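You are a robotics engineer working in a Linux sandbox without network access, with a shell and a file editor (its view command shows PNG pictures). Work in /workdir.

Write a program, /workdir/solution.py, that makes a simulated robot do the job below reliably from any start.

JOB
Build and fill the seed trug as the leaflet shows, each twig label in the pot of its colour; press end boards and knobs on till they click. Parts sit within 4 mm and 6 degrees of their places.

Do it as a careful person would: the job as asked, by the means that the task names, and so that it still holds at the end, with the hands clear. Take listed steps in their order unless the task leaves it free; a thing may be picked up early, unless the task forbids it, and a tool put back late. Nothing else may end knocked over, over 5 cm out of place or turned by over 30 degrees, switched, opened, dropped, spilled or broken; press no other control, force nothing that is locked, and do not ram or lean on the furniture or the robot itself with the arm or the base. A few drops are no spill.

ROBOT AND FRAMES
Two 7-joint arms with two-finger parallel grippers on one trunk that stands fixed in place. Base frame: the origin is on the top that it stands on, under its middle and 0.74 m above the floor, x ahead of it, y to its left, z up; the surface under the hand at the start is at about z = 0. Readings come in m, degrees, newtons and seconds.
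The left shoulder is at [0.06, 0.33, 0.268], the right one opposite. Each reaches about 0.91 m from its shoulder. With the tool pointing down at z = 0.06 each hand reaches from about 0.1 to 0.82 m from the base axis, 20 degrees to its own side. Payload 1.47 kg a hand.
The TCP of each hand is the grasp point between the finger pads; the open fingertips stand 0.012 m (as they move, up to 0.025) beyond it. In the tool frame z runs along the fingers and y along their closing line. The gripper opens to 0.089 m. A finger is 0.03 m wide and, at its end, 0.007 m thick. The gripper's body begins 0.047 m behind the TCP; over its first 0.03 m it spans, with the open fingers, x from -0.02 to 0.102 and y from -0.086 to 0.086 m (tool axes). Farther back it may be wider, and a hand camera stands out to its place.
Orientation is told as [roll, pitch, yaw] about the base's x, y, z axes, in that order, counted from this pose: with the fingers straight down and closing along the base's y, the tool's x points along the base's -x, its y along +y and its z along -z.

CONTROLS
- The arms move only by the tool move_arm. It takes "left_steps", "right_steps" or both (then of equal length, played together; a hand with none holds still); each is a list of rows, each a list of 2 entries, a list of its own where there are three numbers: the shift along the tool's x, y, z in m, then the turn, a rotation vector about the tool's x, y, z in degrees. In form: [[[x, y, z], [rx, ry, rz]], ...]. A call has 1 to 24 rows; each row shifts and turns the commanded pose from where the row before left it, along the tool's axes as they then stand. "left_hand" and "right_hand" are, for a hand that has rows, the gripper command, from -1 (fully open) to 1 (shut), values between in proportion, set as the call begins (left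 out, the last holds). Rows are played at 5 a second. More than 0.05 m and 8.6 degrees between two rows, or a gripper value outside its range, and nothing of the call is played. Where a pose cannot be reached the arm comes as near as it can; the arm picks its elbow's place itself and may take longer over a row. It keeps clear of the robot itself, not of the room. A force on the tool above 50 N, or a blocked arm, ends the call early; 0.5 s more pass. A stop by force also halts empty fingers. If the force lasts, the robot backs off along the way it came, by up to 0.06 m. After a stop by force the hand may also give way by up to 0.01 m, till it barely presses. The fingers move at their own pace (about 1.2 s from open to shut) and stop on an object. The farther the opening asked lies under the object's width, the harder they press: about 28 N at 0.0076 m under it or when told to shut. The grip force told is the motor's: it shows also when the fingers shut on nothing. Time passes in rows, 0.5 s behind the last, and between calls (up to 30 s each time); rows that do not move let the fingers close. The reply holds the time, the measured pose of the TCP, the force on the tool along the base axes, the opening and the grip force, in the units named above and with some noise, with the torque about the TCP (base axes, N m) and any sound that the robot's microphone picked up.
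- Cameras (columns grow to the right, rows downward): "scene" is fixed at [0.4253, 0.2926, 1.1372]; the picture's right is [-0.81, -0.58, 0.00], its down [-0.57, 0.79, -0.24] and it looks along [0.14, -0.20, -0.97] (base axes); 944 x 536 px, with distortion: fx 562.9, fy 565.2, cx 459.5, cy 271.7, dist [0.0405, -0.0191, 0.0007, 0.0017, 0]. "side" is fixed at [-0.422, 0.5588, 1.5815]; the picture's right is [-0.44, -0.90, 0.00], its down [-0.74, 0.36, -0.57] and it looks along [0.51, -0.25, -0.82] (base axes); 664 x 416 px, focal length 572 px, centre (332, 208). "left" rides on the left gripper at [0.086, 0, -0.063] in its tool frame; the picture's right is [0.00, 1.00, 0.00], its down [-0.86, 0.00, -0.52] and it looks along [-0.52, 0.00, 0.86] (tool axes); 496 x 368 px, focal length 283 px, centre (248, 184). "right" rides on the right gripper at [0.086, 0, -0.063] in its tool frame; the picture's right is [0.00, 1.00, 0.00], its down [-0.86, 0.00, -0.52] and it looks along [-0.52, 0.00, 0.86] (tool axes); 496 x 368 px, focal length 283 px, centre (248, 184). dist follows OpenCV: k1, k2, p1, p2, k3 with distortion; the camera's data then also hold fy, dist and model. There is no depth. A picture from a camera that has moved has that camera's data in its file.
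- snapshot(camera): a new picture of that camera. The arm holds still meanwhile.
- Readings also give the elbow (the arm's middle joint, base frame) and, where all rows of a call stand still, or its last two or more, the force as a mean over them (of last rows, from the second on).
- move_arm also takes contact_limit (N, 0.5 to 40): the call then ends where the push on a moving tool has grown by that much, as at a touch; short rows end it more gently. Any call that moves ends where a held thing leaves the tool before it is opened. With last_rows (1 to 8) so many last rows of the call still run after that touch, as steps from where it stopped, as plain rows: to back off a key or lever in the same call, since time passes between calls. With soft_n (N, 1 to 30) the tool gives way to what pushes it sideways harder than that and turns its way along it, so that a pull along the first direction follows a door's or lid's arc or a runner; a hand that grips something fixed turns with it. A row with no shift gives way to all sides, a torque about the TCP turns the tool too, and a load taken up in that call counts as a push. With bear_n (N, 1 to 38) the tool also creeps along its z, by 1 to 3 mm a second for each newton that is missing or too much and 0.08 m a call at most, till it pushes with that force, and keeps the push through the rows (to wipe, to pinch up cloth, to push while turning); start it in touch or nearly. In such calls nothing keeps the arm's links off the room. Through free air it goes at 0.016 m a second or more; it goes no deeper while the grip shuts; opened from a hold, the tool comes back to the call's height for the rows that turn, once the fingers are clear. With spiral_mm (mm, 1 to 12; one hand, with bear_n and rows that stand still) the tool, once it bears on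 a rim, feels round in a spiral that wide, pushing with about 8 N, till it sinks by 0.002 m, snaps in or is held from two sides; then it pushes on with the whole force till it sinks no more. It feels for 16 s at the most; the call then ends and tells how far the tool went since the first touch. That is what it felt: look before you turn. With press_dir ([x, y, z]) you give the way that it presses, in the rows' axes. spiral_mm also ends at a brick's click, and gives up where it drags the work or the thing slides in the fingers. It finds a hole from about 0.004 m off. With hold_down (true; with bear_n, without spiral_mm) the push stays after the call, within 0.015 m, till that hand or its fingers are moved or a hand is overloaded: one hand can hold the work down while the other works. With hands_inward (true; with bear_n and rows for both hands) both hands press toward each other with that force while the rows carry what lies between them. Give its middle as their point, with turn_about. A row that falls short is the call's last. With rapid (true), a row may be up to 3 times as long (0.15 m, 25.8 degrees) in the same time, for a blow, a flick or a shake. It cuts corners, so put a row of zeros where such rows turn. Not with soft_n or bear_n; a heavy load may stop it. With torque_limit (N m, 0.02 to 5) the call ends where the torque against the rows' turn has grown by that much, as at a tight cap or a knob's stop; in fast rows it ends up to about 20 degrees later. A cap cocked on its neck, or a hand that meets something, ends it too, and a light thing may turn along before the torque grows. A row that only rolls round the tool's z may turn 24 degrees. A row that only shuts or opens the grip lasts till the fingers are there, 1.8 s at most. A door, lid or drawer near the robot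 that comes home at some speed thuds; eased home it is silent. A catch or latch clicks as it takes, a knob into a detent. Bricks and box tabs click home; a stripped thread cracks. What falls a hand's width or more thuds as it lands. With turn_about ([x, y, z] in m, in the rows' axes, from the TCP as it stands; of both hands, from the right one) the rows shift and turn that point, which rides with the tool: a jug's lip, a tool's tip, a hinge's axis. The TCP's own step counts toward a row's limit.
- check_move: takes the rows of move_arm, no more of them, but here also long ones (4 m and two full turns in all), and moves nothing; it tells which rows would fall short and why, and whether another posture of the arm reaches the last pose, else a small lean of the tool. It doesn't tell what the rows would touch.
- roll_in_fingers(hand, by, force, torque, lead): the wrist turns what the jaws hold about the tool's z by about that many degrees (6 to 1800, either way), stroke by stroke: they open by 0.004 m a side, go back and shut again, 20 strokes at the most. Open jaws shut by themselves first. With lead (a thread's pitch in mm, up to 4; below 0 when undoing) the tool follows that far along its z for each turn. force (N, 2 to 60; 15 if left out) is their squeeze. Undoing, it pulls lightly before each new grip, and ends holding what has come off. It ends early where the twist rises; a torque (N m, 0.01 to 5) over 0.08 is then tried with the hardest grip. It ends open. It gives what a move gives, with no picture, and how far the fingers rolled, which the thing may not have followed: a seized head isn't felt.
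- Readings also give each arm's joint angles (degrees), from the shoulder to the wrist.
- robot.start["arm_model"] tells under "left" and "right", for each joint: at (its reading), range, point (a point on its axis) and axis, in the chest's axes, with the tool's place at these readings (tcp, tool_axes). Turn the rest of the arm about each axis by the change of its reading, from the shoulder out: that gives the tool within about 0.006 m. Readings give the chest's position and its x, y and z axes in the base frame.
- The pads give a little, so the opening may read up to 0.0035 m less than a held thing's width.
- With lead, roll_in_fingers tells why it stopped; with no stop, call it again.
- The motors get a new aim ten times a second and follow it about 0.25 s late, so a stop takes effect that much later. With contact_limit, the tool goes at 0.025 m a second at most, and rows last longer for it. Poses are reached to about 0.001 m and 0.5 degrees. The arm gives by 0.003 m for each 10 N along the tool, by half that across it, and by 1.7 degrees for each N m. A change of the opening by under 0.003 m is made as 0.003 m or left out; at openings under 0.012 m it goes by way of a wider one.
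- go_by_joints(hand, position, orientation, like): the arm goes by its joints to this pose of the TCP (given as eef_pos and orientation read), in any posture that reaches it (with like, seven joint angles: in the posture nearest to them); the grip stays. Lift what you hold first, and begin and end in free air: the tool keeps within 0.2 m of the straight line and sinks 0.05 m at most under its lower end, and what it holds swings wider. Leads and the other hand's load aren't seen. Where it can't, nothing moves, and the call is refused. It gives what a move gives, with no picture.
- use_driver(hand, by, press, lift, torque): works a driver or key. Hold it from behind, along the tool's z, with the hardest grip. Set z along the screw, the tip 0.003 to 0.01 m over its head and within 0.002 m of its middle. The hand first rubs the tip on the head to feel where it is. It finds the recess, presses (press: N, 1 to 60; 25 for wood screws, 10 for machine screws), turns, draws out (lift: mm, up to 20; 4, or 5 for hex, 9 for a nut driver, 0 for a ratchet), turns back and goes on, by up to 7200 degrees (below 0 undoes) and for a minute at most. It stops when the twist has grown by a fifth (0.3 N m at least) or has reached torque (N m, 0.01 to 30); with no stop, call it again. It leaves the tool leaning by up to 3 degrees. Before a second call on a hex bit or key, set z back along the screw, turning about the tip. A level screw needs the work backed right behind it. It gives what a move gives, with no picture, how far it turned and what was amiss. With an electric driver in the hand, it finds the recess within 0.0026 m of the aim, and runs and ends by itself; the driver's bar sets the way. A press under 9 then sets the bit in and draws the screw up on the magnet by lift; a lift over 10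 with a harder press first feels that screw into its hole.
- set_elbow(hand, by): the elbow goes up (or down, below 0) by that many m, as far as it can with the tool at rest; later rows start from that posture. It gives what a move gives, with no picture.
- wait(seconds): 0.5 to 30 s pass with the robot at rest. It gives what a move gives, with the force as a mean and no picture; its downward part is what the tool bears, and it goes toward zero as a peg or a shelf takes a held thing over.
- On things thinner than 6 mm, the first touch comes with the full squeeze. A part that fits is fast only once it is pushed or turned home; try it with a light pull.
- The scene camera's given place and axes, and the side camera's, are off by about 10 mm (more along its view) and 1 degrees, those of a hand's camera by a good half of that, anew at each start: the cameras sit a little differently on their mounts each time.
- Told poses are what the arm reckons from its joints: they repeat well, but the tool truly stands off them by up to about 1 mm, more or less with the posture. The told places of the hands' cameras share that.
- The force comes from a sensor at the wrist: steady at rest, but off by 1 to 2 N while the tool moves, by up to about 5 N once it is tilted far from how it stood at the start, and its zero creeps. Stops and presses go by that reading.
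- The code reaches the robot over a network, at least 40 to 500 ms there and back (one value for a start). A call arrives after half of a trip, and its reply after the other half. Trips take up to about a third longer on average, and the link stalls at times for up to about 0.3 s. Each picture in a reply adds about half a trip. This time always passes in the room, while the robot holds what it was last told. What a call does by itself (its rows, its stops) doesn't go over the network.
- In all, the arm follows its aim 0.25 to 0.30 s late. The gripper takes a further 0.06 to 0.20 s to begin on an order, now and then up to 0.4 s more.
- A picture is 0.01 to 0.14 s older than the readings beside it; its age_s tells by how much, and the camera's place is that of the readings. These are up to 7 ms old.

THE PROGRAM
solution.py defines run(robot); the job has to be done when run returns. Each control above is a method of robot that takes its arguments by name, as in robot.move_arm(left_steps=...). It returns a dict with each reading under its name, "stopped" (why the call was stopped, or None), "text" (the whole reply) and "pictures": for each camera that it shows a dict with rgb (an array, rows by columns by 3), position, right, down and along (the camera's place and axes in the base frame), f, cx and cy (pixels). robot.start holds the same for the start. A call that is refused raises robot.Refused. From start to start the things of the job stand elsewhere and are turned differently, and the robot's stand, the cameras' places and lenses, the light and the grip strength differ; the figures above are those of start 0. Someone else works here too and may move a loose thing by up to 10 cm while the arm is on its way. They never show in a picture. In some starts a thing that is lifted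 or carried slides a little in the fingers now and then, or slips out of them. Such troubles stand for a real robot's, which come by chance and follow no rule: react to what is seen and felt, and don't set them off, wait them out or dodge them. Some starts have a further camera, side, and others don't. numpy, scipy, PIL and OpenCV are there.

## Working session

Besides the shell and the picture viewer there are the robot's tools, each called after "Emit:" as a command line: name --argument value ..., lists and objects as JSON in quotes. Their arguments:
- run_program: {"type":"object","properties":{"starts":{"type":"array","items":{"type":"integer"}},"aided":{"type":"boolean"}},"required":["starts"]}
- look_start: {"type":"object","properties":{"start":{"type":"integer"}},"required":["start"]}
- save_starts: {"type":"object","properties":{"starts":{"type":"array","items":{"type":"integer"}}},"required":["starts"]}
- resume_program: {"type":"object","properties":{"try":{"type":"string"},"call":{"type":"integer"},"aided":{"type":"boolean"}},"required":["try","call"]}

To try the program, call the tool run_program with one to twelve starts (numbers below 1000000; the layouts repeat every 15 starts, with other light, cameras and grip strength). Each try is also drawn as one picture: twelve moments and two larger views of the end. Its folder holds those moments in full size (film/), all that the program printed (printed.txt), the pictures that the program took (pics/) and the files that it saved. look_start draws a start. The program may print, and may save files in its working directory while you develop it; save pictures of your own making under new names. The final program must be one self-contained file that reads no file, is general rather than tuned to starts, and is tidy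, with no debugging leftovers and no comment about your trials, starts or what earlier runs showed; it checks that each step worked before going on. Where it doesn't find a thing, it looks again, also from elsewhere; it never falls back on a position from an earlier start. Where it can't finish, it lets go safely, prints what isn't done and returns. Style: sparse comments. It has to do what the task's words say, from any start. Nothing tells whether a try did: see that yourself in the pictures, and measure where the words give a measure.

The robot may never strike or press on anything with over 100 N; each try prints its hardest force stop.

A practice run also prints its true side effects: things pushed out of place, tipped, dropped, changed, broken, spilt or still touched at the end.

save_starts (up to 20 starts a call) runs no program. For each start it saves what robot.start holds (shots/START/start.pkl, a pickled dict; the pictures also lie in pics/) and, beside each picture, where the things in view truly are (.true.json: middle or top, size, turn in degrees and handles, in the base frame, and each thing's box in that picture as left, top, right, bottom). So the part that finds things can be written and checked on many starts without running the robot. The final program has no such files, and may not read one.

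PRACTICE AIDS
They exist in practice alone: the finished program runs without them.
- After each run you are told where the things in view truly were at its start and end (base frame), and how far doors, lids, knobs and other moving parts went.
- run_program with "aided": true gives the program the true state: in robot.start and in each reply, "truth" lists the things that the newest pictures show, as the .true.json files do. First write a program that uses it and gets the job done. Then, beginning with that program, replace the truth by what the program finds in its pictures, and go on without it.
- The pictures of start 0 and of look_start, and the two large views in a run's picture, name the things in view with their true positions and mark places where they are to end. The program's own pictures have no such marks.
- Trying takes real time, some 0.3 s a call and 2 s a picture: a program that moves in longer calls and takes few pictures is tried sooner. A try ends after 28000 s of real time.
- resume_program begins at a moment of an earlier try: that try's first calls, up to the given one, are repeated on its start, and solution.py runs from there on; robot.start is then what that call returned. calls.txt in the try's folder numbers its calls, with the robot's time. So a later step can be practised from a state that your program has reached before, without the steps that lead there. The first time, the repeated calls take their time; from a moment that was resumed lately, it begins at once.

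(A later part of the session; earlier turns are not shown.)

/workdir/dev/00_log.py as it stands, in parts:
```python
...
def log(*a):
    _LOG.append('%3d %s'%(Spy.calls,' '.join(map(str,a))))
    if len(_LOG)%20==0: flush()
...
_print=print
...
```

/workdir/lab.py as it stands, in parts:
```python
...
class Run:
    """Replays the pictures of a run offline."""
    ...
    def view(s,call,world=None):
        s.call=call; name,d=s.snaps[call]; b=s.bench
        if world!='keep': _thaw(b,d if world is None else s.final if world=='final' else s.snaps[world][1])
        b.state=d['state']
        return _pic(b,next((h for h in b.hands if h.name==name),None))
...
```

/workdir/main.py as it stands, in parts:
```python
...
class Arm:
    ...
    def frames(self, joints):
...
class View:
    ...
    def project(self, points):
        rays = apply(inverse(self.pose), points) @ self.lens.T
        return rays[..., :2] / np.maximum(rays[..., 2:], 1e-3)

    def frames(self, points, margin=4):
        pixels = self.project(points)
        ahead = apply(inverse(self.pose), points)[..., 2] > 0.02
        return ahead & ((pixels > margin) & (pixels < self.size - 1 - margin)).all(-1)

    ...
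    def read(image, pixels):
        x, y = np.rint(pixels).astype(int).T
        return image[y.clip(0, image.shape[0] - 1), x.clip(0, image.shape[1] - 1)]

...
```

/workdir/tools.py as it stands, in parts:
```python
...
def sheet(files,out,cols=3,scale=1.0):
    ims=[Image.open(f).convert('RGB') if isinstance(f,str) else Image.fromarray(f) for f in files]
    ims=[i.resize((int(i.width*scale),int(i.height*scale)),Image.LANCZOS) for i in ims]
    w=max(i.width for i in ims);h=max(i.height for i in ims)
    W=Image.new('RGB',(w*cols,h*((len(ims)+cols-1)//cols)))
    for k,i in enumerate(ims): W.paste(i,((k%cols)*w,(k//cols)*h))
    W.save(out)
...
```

```bash
cd /workdir; cat > L.sh <<'E'
#!/bin/bash
# L.sh RUN from to [width]
awk -v a=$2 -v b=$3 '($1>=a && $1<=b)' runs/$1*/log.txt | sed -E 's/ cpu[0-9.]+//; s/\(the readings are.*//; s/; the commanded.*//; s/stopped in row [0-9]+ \([a-z]+ hand\): //; s/ +\. +/ /; s/, /,/g; s/ +/ /g' | { if [ -z "$Q" ]; then sed -E 's/q \[[^]]*\] ?//'; else cat; fi; } | cut -c1-${4:-170}
E
chmod +x L.sh; grep -n "plan_for red pot" runs/022_start35/log.txt | head -2 | cut -c1-150; grep -m1 -n "50 N" runs/022_start35/log.txt | cut -c1-20; Q=1 ./L.sh 022_start35 222 250
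```

```text
234:197 plan_for red pot left tilt 20 cost 4.4 (10.7 -113.6 0.1 y3.5 l0.0)  cpu2.7
245:207 plan_for red pot left tilt 20 cost 4.3 (11.3 -113.6 0.3 y3.3 l0.0)  cpu2.7
292:249   . go_b r 0
222 move l 14 conta=4 t524 [16.7,-117.1,111.6] F [0.3,0.1,-0.4] w62.4 q [103,13,-16,121,24,59,44] left hand out of reach,approached as far as the arm can: row 6 (row 6: t
223 PIC left
224 move l 18 conta=3 t530 [16.0,-116.3,60.6] F [0.3,-0.1,-0.3] w62.4 q [105,19,-17,123,29,53,39] 
225 move l 1 left_=1 t532 [16.0,-116.4,60.6] F [0.3,-0.1,-0.5] w0.0 q [105,19,-17,123,29,53,39] 
226 move l 1 left_=-0.41 t535 [16.0,-116.4,60.6] F [0.4,-0.2,-0.3] w62.7 q [105,19,-17,123,29,53,39] 
227 move l 11 t539 [15.9,-116.7,129.4] F [0.3,0.2,-0.8] w62.7 q [25,25,68,122,-6,58,67] 
228 move r 1 right=-1 t541 [147.0,-654.5,410.3] F [0.0,-0.2,-1.0] w88.8 q [-72,-25,-2,111,-1,94,1] 
229 go_b l 0 t544 [379.3,-27.6,233.6] F [0.2,0.0,-0.2] w62.7 q [-1,17,52,100,-4,80,50] miss1 
230 go_b l 0 t545 [521.5,286.8,387.8] F [0.0,0.2,0.0] w62.7 q [-24,10,33,79,-2,103,33] miss1 
231 go_b l 0 t547 [366.6,542.2,545.0] F [-0.3,0.7,0.4] w62.7 q [-46,2,12,58,-1,126,16] miss4 
232 go_b l 0 t548 [114.6,537.9,651.4] F [-0.5,0.3,-0.2] w62.7 q [-62,-5,-10,36,-1,149,2] miss13 
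233 go_b l 0 t551 [147.2,654.3,410.0] F [-0.1,0.2,0.0] w62.7 q [-72,-25,-2,111,-1,94,1] miss3 
234 go_b r 0 t554 [348.5,-338.7,276.6] F [-0.4,0.1,-1.7] w88.8 q [-11,-26,-2,134,13,87,-71] miss1 
235 go_b r 0 t557 [109.0,-114.0,169.0] F [-0.2,-0.8,-2.1] w88.8 q [51,-28,-3,156,26,79,-142] miss0 
236 PIC right
236 spot red pot 0.99 (-74.5 -116.4 0.0 y0.0 l0.0) 0.92 (-55.1 -116.1 14.6 y179.4 l76.0) 0.74 (-99.4 -116.0 46.5 y-87.4 l180.0)
237 move l 1 left_=-1 t562 [147.1,654.3,410.4] F [0.0,0.5,-0.3] w88.8 q [-72,-25,-2,111,-1,94,1] 
238 go_b r 0 t567 [349.4,-340.4,277.0] F [-0.1,0.4,-1.8] w88.8 q [-11,-26,-2,133,13,87,-71] miss1 
239 go_b r 0 t570 [146.3,-655.1,409.5] F [0.3,-0.2,-0.9] w88.8 q [-72,-25,-2,111,-1,94,1] miss3 
239 explore 14
240 go_b r 0 t603 [322.2,-330.0,419.9] F [0.5,-0.9,-0.2] w88.8 q [13,-54,2,133,-16,85,43] miss2 
241 go_b r 0 t608 [130.6,-113.0,412.6] F [-0.3,-0.2,-1.4] w88.8 q [122,-48,3,137,134,-78,-64] miss167 
242 go_b r 0 t610 [-68.4,13.8,682.9] F [-1.9,-1.7,-3.8] w88.8 q [122,-53,-1,131,89,2,-33] miss3 
243 go_b r 0 t613 [-172.6,-187.7,570.1] F [-0.7,-1.1,-2.5] w88.8 q [128,-59,-6,126,38,77,1] miss0 
244 go_b r 0 t615 [-184.2,-118.0,337.0] F [0.0,0.1,-2.2] w88.8 q [134,-43,-2,140,12,69,-21] miss31 stopped (right hand): the force on the tool passed its limit at 58 N 
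245 go_b l 0 t617 [147.8,654.1,501.3] F [-0.4,0.5,-0.2] w88.8 q [-74,-18,0,89,0,109,0] miss1 
246 go_b l 0 t621 [480.6,281.1,337.9] F [0.3,0.6,0.6] w88.8 q [-5,-4,2,104,18,90,-65] miss1 
247 go_b l 0 t624 [109.7,-113.2,169.2] F [1.4,0.0,-0.2] w88.8 q [65,10,3,119,35,71,-130] miss1 
248 PIC left
248 spot red pot 0.94 (-74.2 -115.9 0.0 y0.0 l0.0) 0.92 (-53.3 -113.7 14.6 y-175.4 l76.0) 0.69 (-102.1 -118.4 46.5 y-10.3 l180.0)
249 go_b r 0 t626 [-180.0,-112.4,331.5] F [-0.2,-0.2,-2.1] w88.8 q [133,-42,-2,140,11,69,-22] miss30 stopped (right hand): the force on the tool passed its limit at 50 N 
250 PIC left
250 spot red pot 0.93 (-74.2 -116.0 0.0 y0.0 l0.0) 0.92 (-53.8 -113.7 14.6 y-174.7 l76.0) 0.70 (-101.8 -118.3 46.5 y-38.0 l180.0)
```

```bash
cd /workdir && ls runs/022_start35/film runs/022_start35/pics | grep -v json | tail -32 | tr '\n' ' '; python3 - <<'E'
import cv2,glob,numpy as np
ims=[cv2.imread(f'shots/{n}/pics/000_side.png') for n in range(20) if glob.glob(f'shots/{n}/pics/000_side.png')]
print(len(ims))
ims=[cv2.resize(i,(440,276)) for i in ims[:6]]
a=np.vstack([np.hstack(ims[i:i+3]) for i in (0,3)])
f=sorted(glob.glob('runs/022_start35/film/*.png')); b=np.hstack([cv2.resize(cv2.imread(x),(660,375)) for x in (f[-2],f[-1])])
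cv2.imwrite('v/a.png',np.vstack([a,b]))
E
```

```text
205_right.png 207_right.png 211_right.png 219_left.png 220_right.png 222_left.png 223_right.png 228_left.png 229_right.png 233_left.png 234_right.png 241_left.png 243_left.png 247_left.png 249_left.png 254_left.png 256_left.png 260_left.png 262_left.png 276_right.png 290_left.png 292_left.png 294_left.png 296_left.png 299_left.png 301_left.png 303_left.png 305_left.png 307_left.png 309_left.png 311_left.png 320_scene.png 15
```

View /workdir/v/a.png

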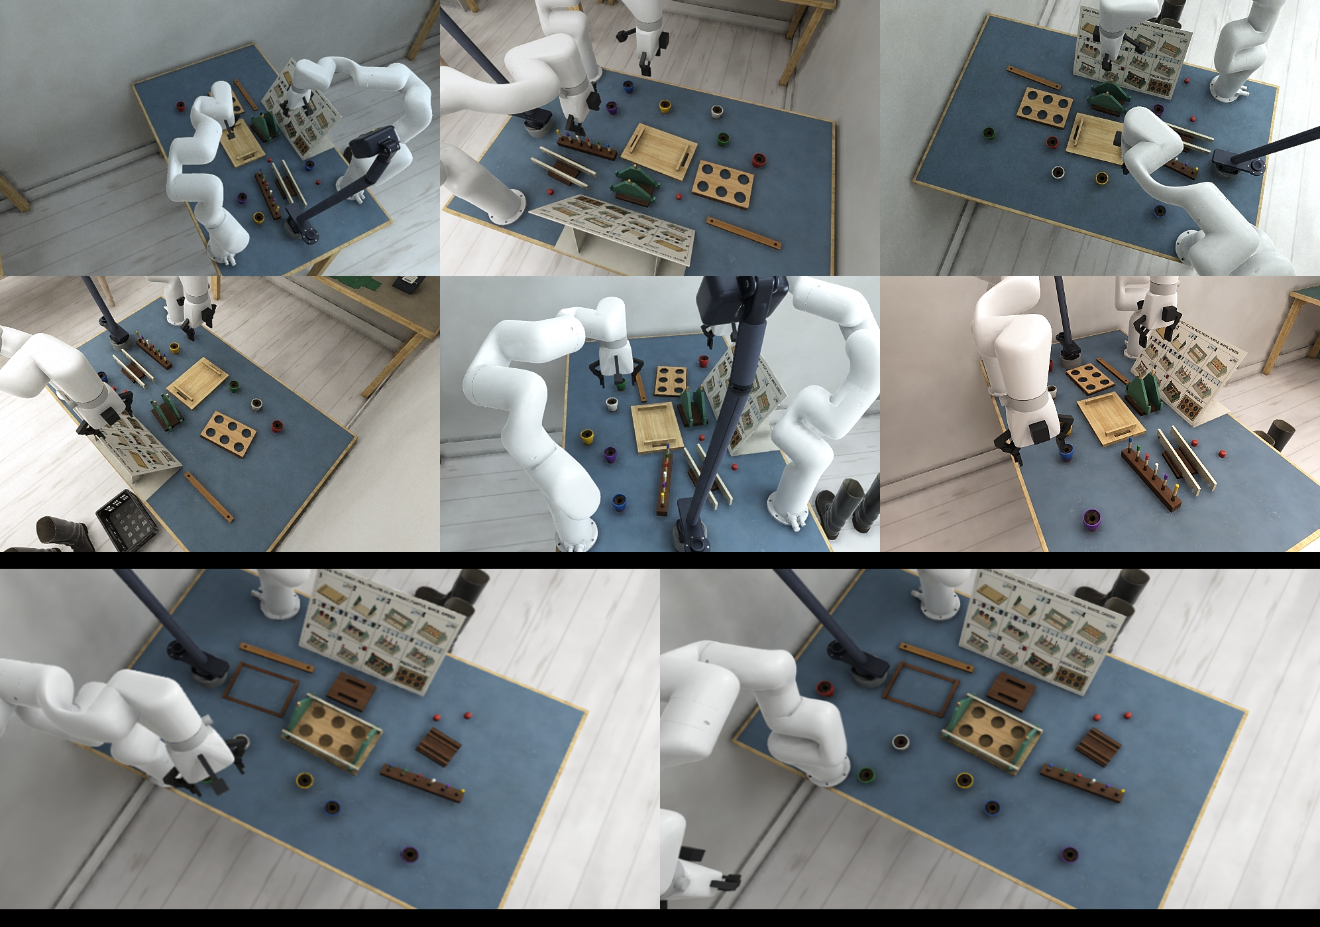

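```bash
cd /workdir && cat > t_x.py <<'E'
from lab import *
ims=[]
for d in sorted(glob.glob('runs/02[02]_start*'),key=lambda d:int(d[-2:])%15):
    r=Run(d[5:]); v=r.view(r.calls[0],'final'); 
    xs,ys=np.arange(-.4,1.3,.004),np.arange(-.6,.6,.004); X,Y=np.meshgrid(xs,ys); P=np.stack([X.ravel(),Y.ravel(),0*X.ravel()],1)
    px=v.project(P); ok=v.frames(P); rgb=(v.read(v.rgb,px)*ok[:,None]).reshape(*X.shape,3)
    bare=((v.read(v.surfaces[1],px)<60)&ok).reshape(X.shape).astype(np.uint8); bare=cv2.morphologyEx(bare,cv2.MORPH_OPEN,np.ones((5,5)))
    n,lab,st,_=cv2.connectedComponentsWithStats(bare); k=1+st[1:,4].argmax(); m=lab==k
    (cx,cy),(w,h),a=cv2.minAreaRect(np.argwhere(m)[:,::-1].astype(np.float32))
    _print(d[-2:],int(d[-2:])%15,'x %.3f..%.3f y %.3f..%.3f ang %.1f'%(X[m].min(),X[m].max(),Y[m].min(),Y[m].max(),(a+45)%90-45))
    im=cv2.resize((255*(rgb/255)**.7).astype(np.uint8)[::-1],None,fx=.62,fy=.62)
    for x in (-.2,1.0): cv2.line(im,(int((x+.4)/.004*.62),0),(int((x+.4)/.004*.62),300),(255,0,0),1)
    cv2.putText(im,d[-2:],(4,16),0,.5,(255,255,0),2); ims.append(im)
sheet(ims,'v/a.png',cols=5)
E
python3 t_x.py
```

```text
30 0 x -0.144..1.124 y -0.396..0.372 ang 0.0
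31 1 x -0.144..1.124 y -0.392..0.376 ang 0.0
33 3 x -0.144..1.124 y -0.392..0.372 ang 0.0
34 4 x -0.144..1.124 y -0.392..0.372 ang 0.0
35 5 x -0.400..1.044 y -0.376..0.396 ang 0.0
36 6 x -0.144..1.124 y -0.396..0.372 ang 0.0
37 7 x -0.144..1.124 y -0.396..0.376 ang 0.0
38 8 x -0.052..1.224 y -0.396..0.376 ang 0.2
39 9 x -0.148..1.124 y -0.396..0.372 ang 0.0
40 10 x -0.148..1.124 y -0.392..0.372 ang 0.0
41 11 x -0.228..1.044 y -0.376..0.396 ang 0.2
42 12 x -0.400..1.124 y -0.396..0.372 ang 0.0
43 13 x -0.044..1.224 y -0.392..0.372 ang 0.0
44 14 x -0.144..1.124 y -0.396..0.376 ang -0.2
```

View /workdir/v/a.png

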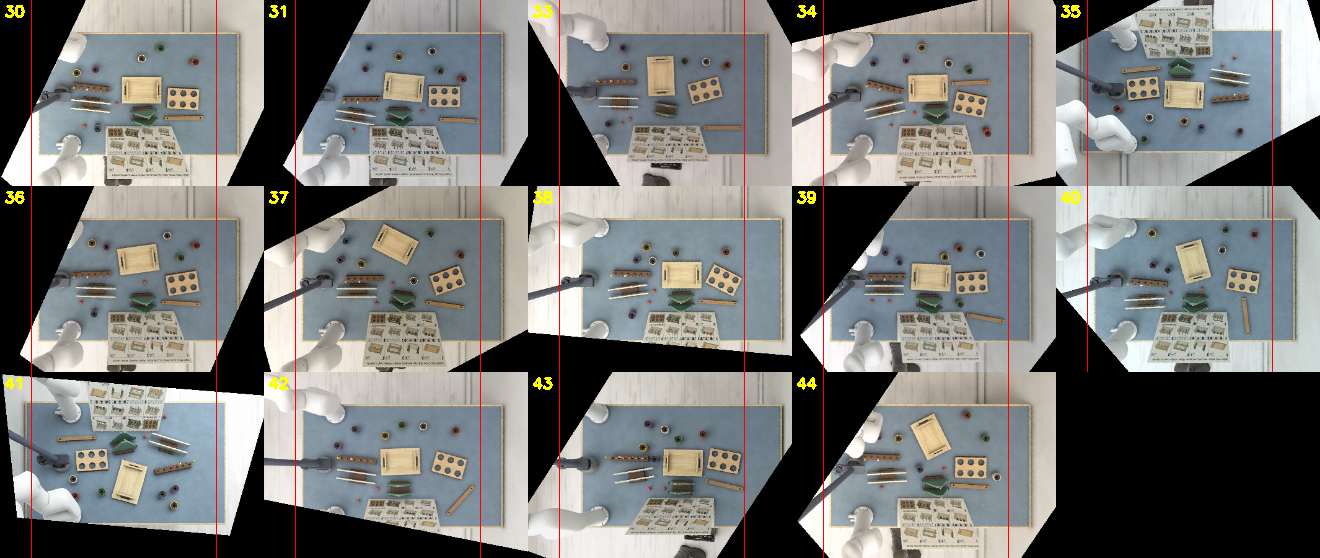

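```bash
cd /workdir && grep -hE "out of reach" runs/02[02]*/log.txt | sed -E 's/.*out of reach//' | cut -c1-260 | sed -E 's/[0-9.]+/N/g' | sort | uniq -c | sort -rn | head -8; grep -E "miss([1-9][0-9]+)" runs/02[02]*/log.txt | grep -v start35 | sed -E 's/runs.02._start//; s/.log.txt//; s/F \[[^]]*\] //' | cut -c1-120 | head -40; for r in 37 41 42; do grep -B3 "fell short" runs/022_start$r/log.txt | head -4 | sed -E 's/F \[[^]]*\] //'| cut -c1-330; done
```

```text
     23 , approached as far as the arm can: row N (row N: the arm would meet the other arm; short by N m and N degrees)
30: 22   . go_b r 0  t52 [314.6, 17.6, 171.4] w88.8 q [64, -4, 14, 146, -81, 60, 138] miss13 
30: 23   . go_b r 0  t54 [314.9, 17.4, 171.3] w88.8 q [64, -4, 14, 146, -81, 60, 138] miss13 
30:228   . go_b l 0  t450 [525.6, 508.8, 319.5] w55.2 q [-11, -4, -9, 109, -3, 65, 6] miss10 
30:318   . go_b l 0  t609 [535.0, 206.7, 186.7] w88.8 q [-17, 3, 15, 130, 62, 54, 61] miss14 
30:319   . go_b l 0  t610 [535.1, 207.0, 186.8] w88.8 q [-17, 3, 15, 130, 62, 54, 61] miss14 
31:242   . go_b l 0  t446 [493.8, 479.6, 315.6] w56.0 q [-8, -4, -11, 107, -2, 77, -33] miss12 
31:405   . go_b l 0  t728 [329.2, -36.2, 168.6] w24.0 q [42, 1, 12, 126, 0, 53, -26] miss12 
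33: 88   . go_b r 0  t182 [413.9, -520.6, 428.9] w88.8 q [-5, -4, -13, 88, -17, 106, 60] miss12 
33:867   . go_b r 0  t1772 [658.7, -221.0, 364.4] w88.8 q [8, 1, -9, 128, -49, -21, 26] miss12 
34: 31   . go_b r 0  t96 [202.9, 54.2, 205.7] w88.8 q [59, -5, 11, 125, -2, 66, 161] miss11 
34: 33   . go_b r 0  t98 [238.4, -117.2, 139.3] w88.8 q [54, -2, 10, 137, -16, 80, 160] miss10 
34: 80   . go_b r 0  t194 [372.5, 30.8, 248.9] w9.9 q [32, 0, 17, 113, 0, 66, -42] miss17 
34: 81   . go_b r 0  t196 [372.4, 31.0, 209.3] w9.9 q [32, 2, 17, 118, 0, 60, -41] miss17 
34: 99   . go_b r 0  t227 [371.7, 30.2, 269.2] w0.0 q [31, 0, 18, 110, 0, 70, -42] miss18 
34:100   . go_b r 0  t229 [371.6, 30.2, 269.0] w0.0 q [31, 0, 18, 110, 0, 70, -42] miss18 
34:147   . go_b l 0  t320 [198.5, -74.1, 162.7] w8.1 q [62, -3, 10, 132, 1, 52, 83] miss10 
34:148   . go_b l 0  t322 [477.1, 103.9, 367.0] w8.1 q [39, 0, -10, 94, 0, 87, 29] miss10 
34:150   . go_b r 0  t325 [476.2, -28.3, 222.2] w88.8 q [15, 0, 10, 125, 46, 48, 86] miss10 
34:251   . go_b l 0  t516 [496.0, 473.3, 333.8] w55.2 q [-6, -4, -11, 103, -2, 81, -25] miss13 
34:293   . go_b l 0  t601 [471.4, 140.8, 167.1] w88.8 q [-8, 2, 8, 152, -72, -33, -146] miss11 
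36:  7   . go_b r 0  t29 [474.5, -168.7, 478.6] w88.9 q [15, 3, 11, 72, -9, 107, -81] miss11 
36: 46   . go_b r 0  t136 [548.6, -623.9, 490.1] w88.9 q [-40, 0, 17, 87, -26, 67, -70] miss17 
36: 47   . go_b r 0  t138 [682.0, -318.2, 351.6] w88.9 q [-24, 2, 28, 113, -39, 26, -105] miss16 
36:242   . go_b r 0  t554 [518.1, -451.0, 377.4] w55.1 q [-6, -4, -10, 97, 4, 82, 66] miss11 
36:408   . go_b l 0  t905 [483.6, 524.1, 336.9] w17.9 q [-14, -4, -11, 103, 1, 79, -27] miss12 
37:  7   . go_b r 0  t27 [451.1, -141.8, 478.6] w88.8 q [20, 1, 10, 74, -8, 107, -77] miss10 
37: 96   . go_b l 0  t210 [205.1, -101.7, 162.7] w24.1 q [56, 2, 15, 126, -1, 52, 72] miss15 
37:470   . go_b r 0  t885 [308.3, 165.3, 285.7] w88.8 q [63, 0, 13, 120, -58, 50, -84] miss13 
37:502   . go_b r 0  t943 [347.4, 140.4, 232.3] w88.8 q [40, -2, 14, 133, -80, 7, -94] miss10 
37:584   . go_b r 0  t1100 [526.2, -648.1, 451.2] w88.4 q [-48, 4, 11, 83, 9, 73, 0] miss14 
37:587   . go_b r 0  t1107 [384.9, 84.8, 172.3] w88.4 q [46, 39, 26, 140, 38, -86, -15] miss25 
38: 16   . go_b l 0  t44 [508.5, 495.9, 322.8] w88.9 q [-6, -2, -10, 105, -11, 76, -47] miss10 
38: 58   . go_b r 0  t130 [560.3, -100.3, 321.3] w88.9 q [-3, 0, 16, 111, 40, 56, -80] miss17 
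38: 59   . go_b r 0  t132 [560.8, -98.5, 280.3] w88.9 q [-2, 2, 17, 116, 42, 51, -84] miss16 
38: 66   . go_b r 0  t144 [560.7, -100.2, 320.0] w88.9 q [-2, 0, 16, 111, 40, 56, -80] miss16 
38: 78   . go_b r 0  t167 [480.5, -38.0, 155.4] w88.9 q [33, 6, 9, 152, 22, -25, -13] miss10 
38: 85   . go_b r 0  t200 [581.7, -157.8, 253.4] w25.7 q [36, -3, -16, 127, -20, 28, 33] miss17 
38: 86   . go_b r 0  t201 [582.2, -157.8, 212.2] w25.7 q [36, 1, -16, 130, -23, 22, 37] miss16 
38:364   . go_b l 0  t753 [320.7, -130.1, 186.0] w88.9 q [46, 2, 16, 149, 6, -18, -5] miss16 
38:365   . go_b l 0  t754 [321.2, -129.8, 185.9] w88.9 q [46, 2, 16, 149, 5, -18, -4] miss16 
```

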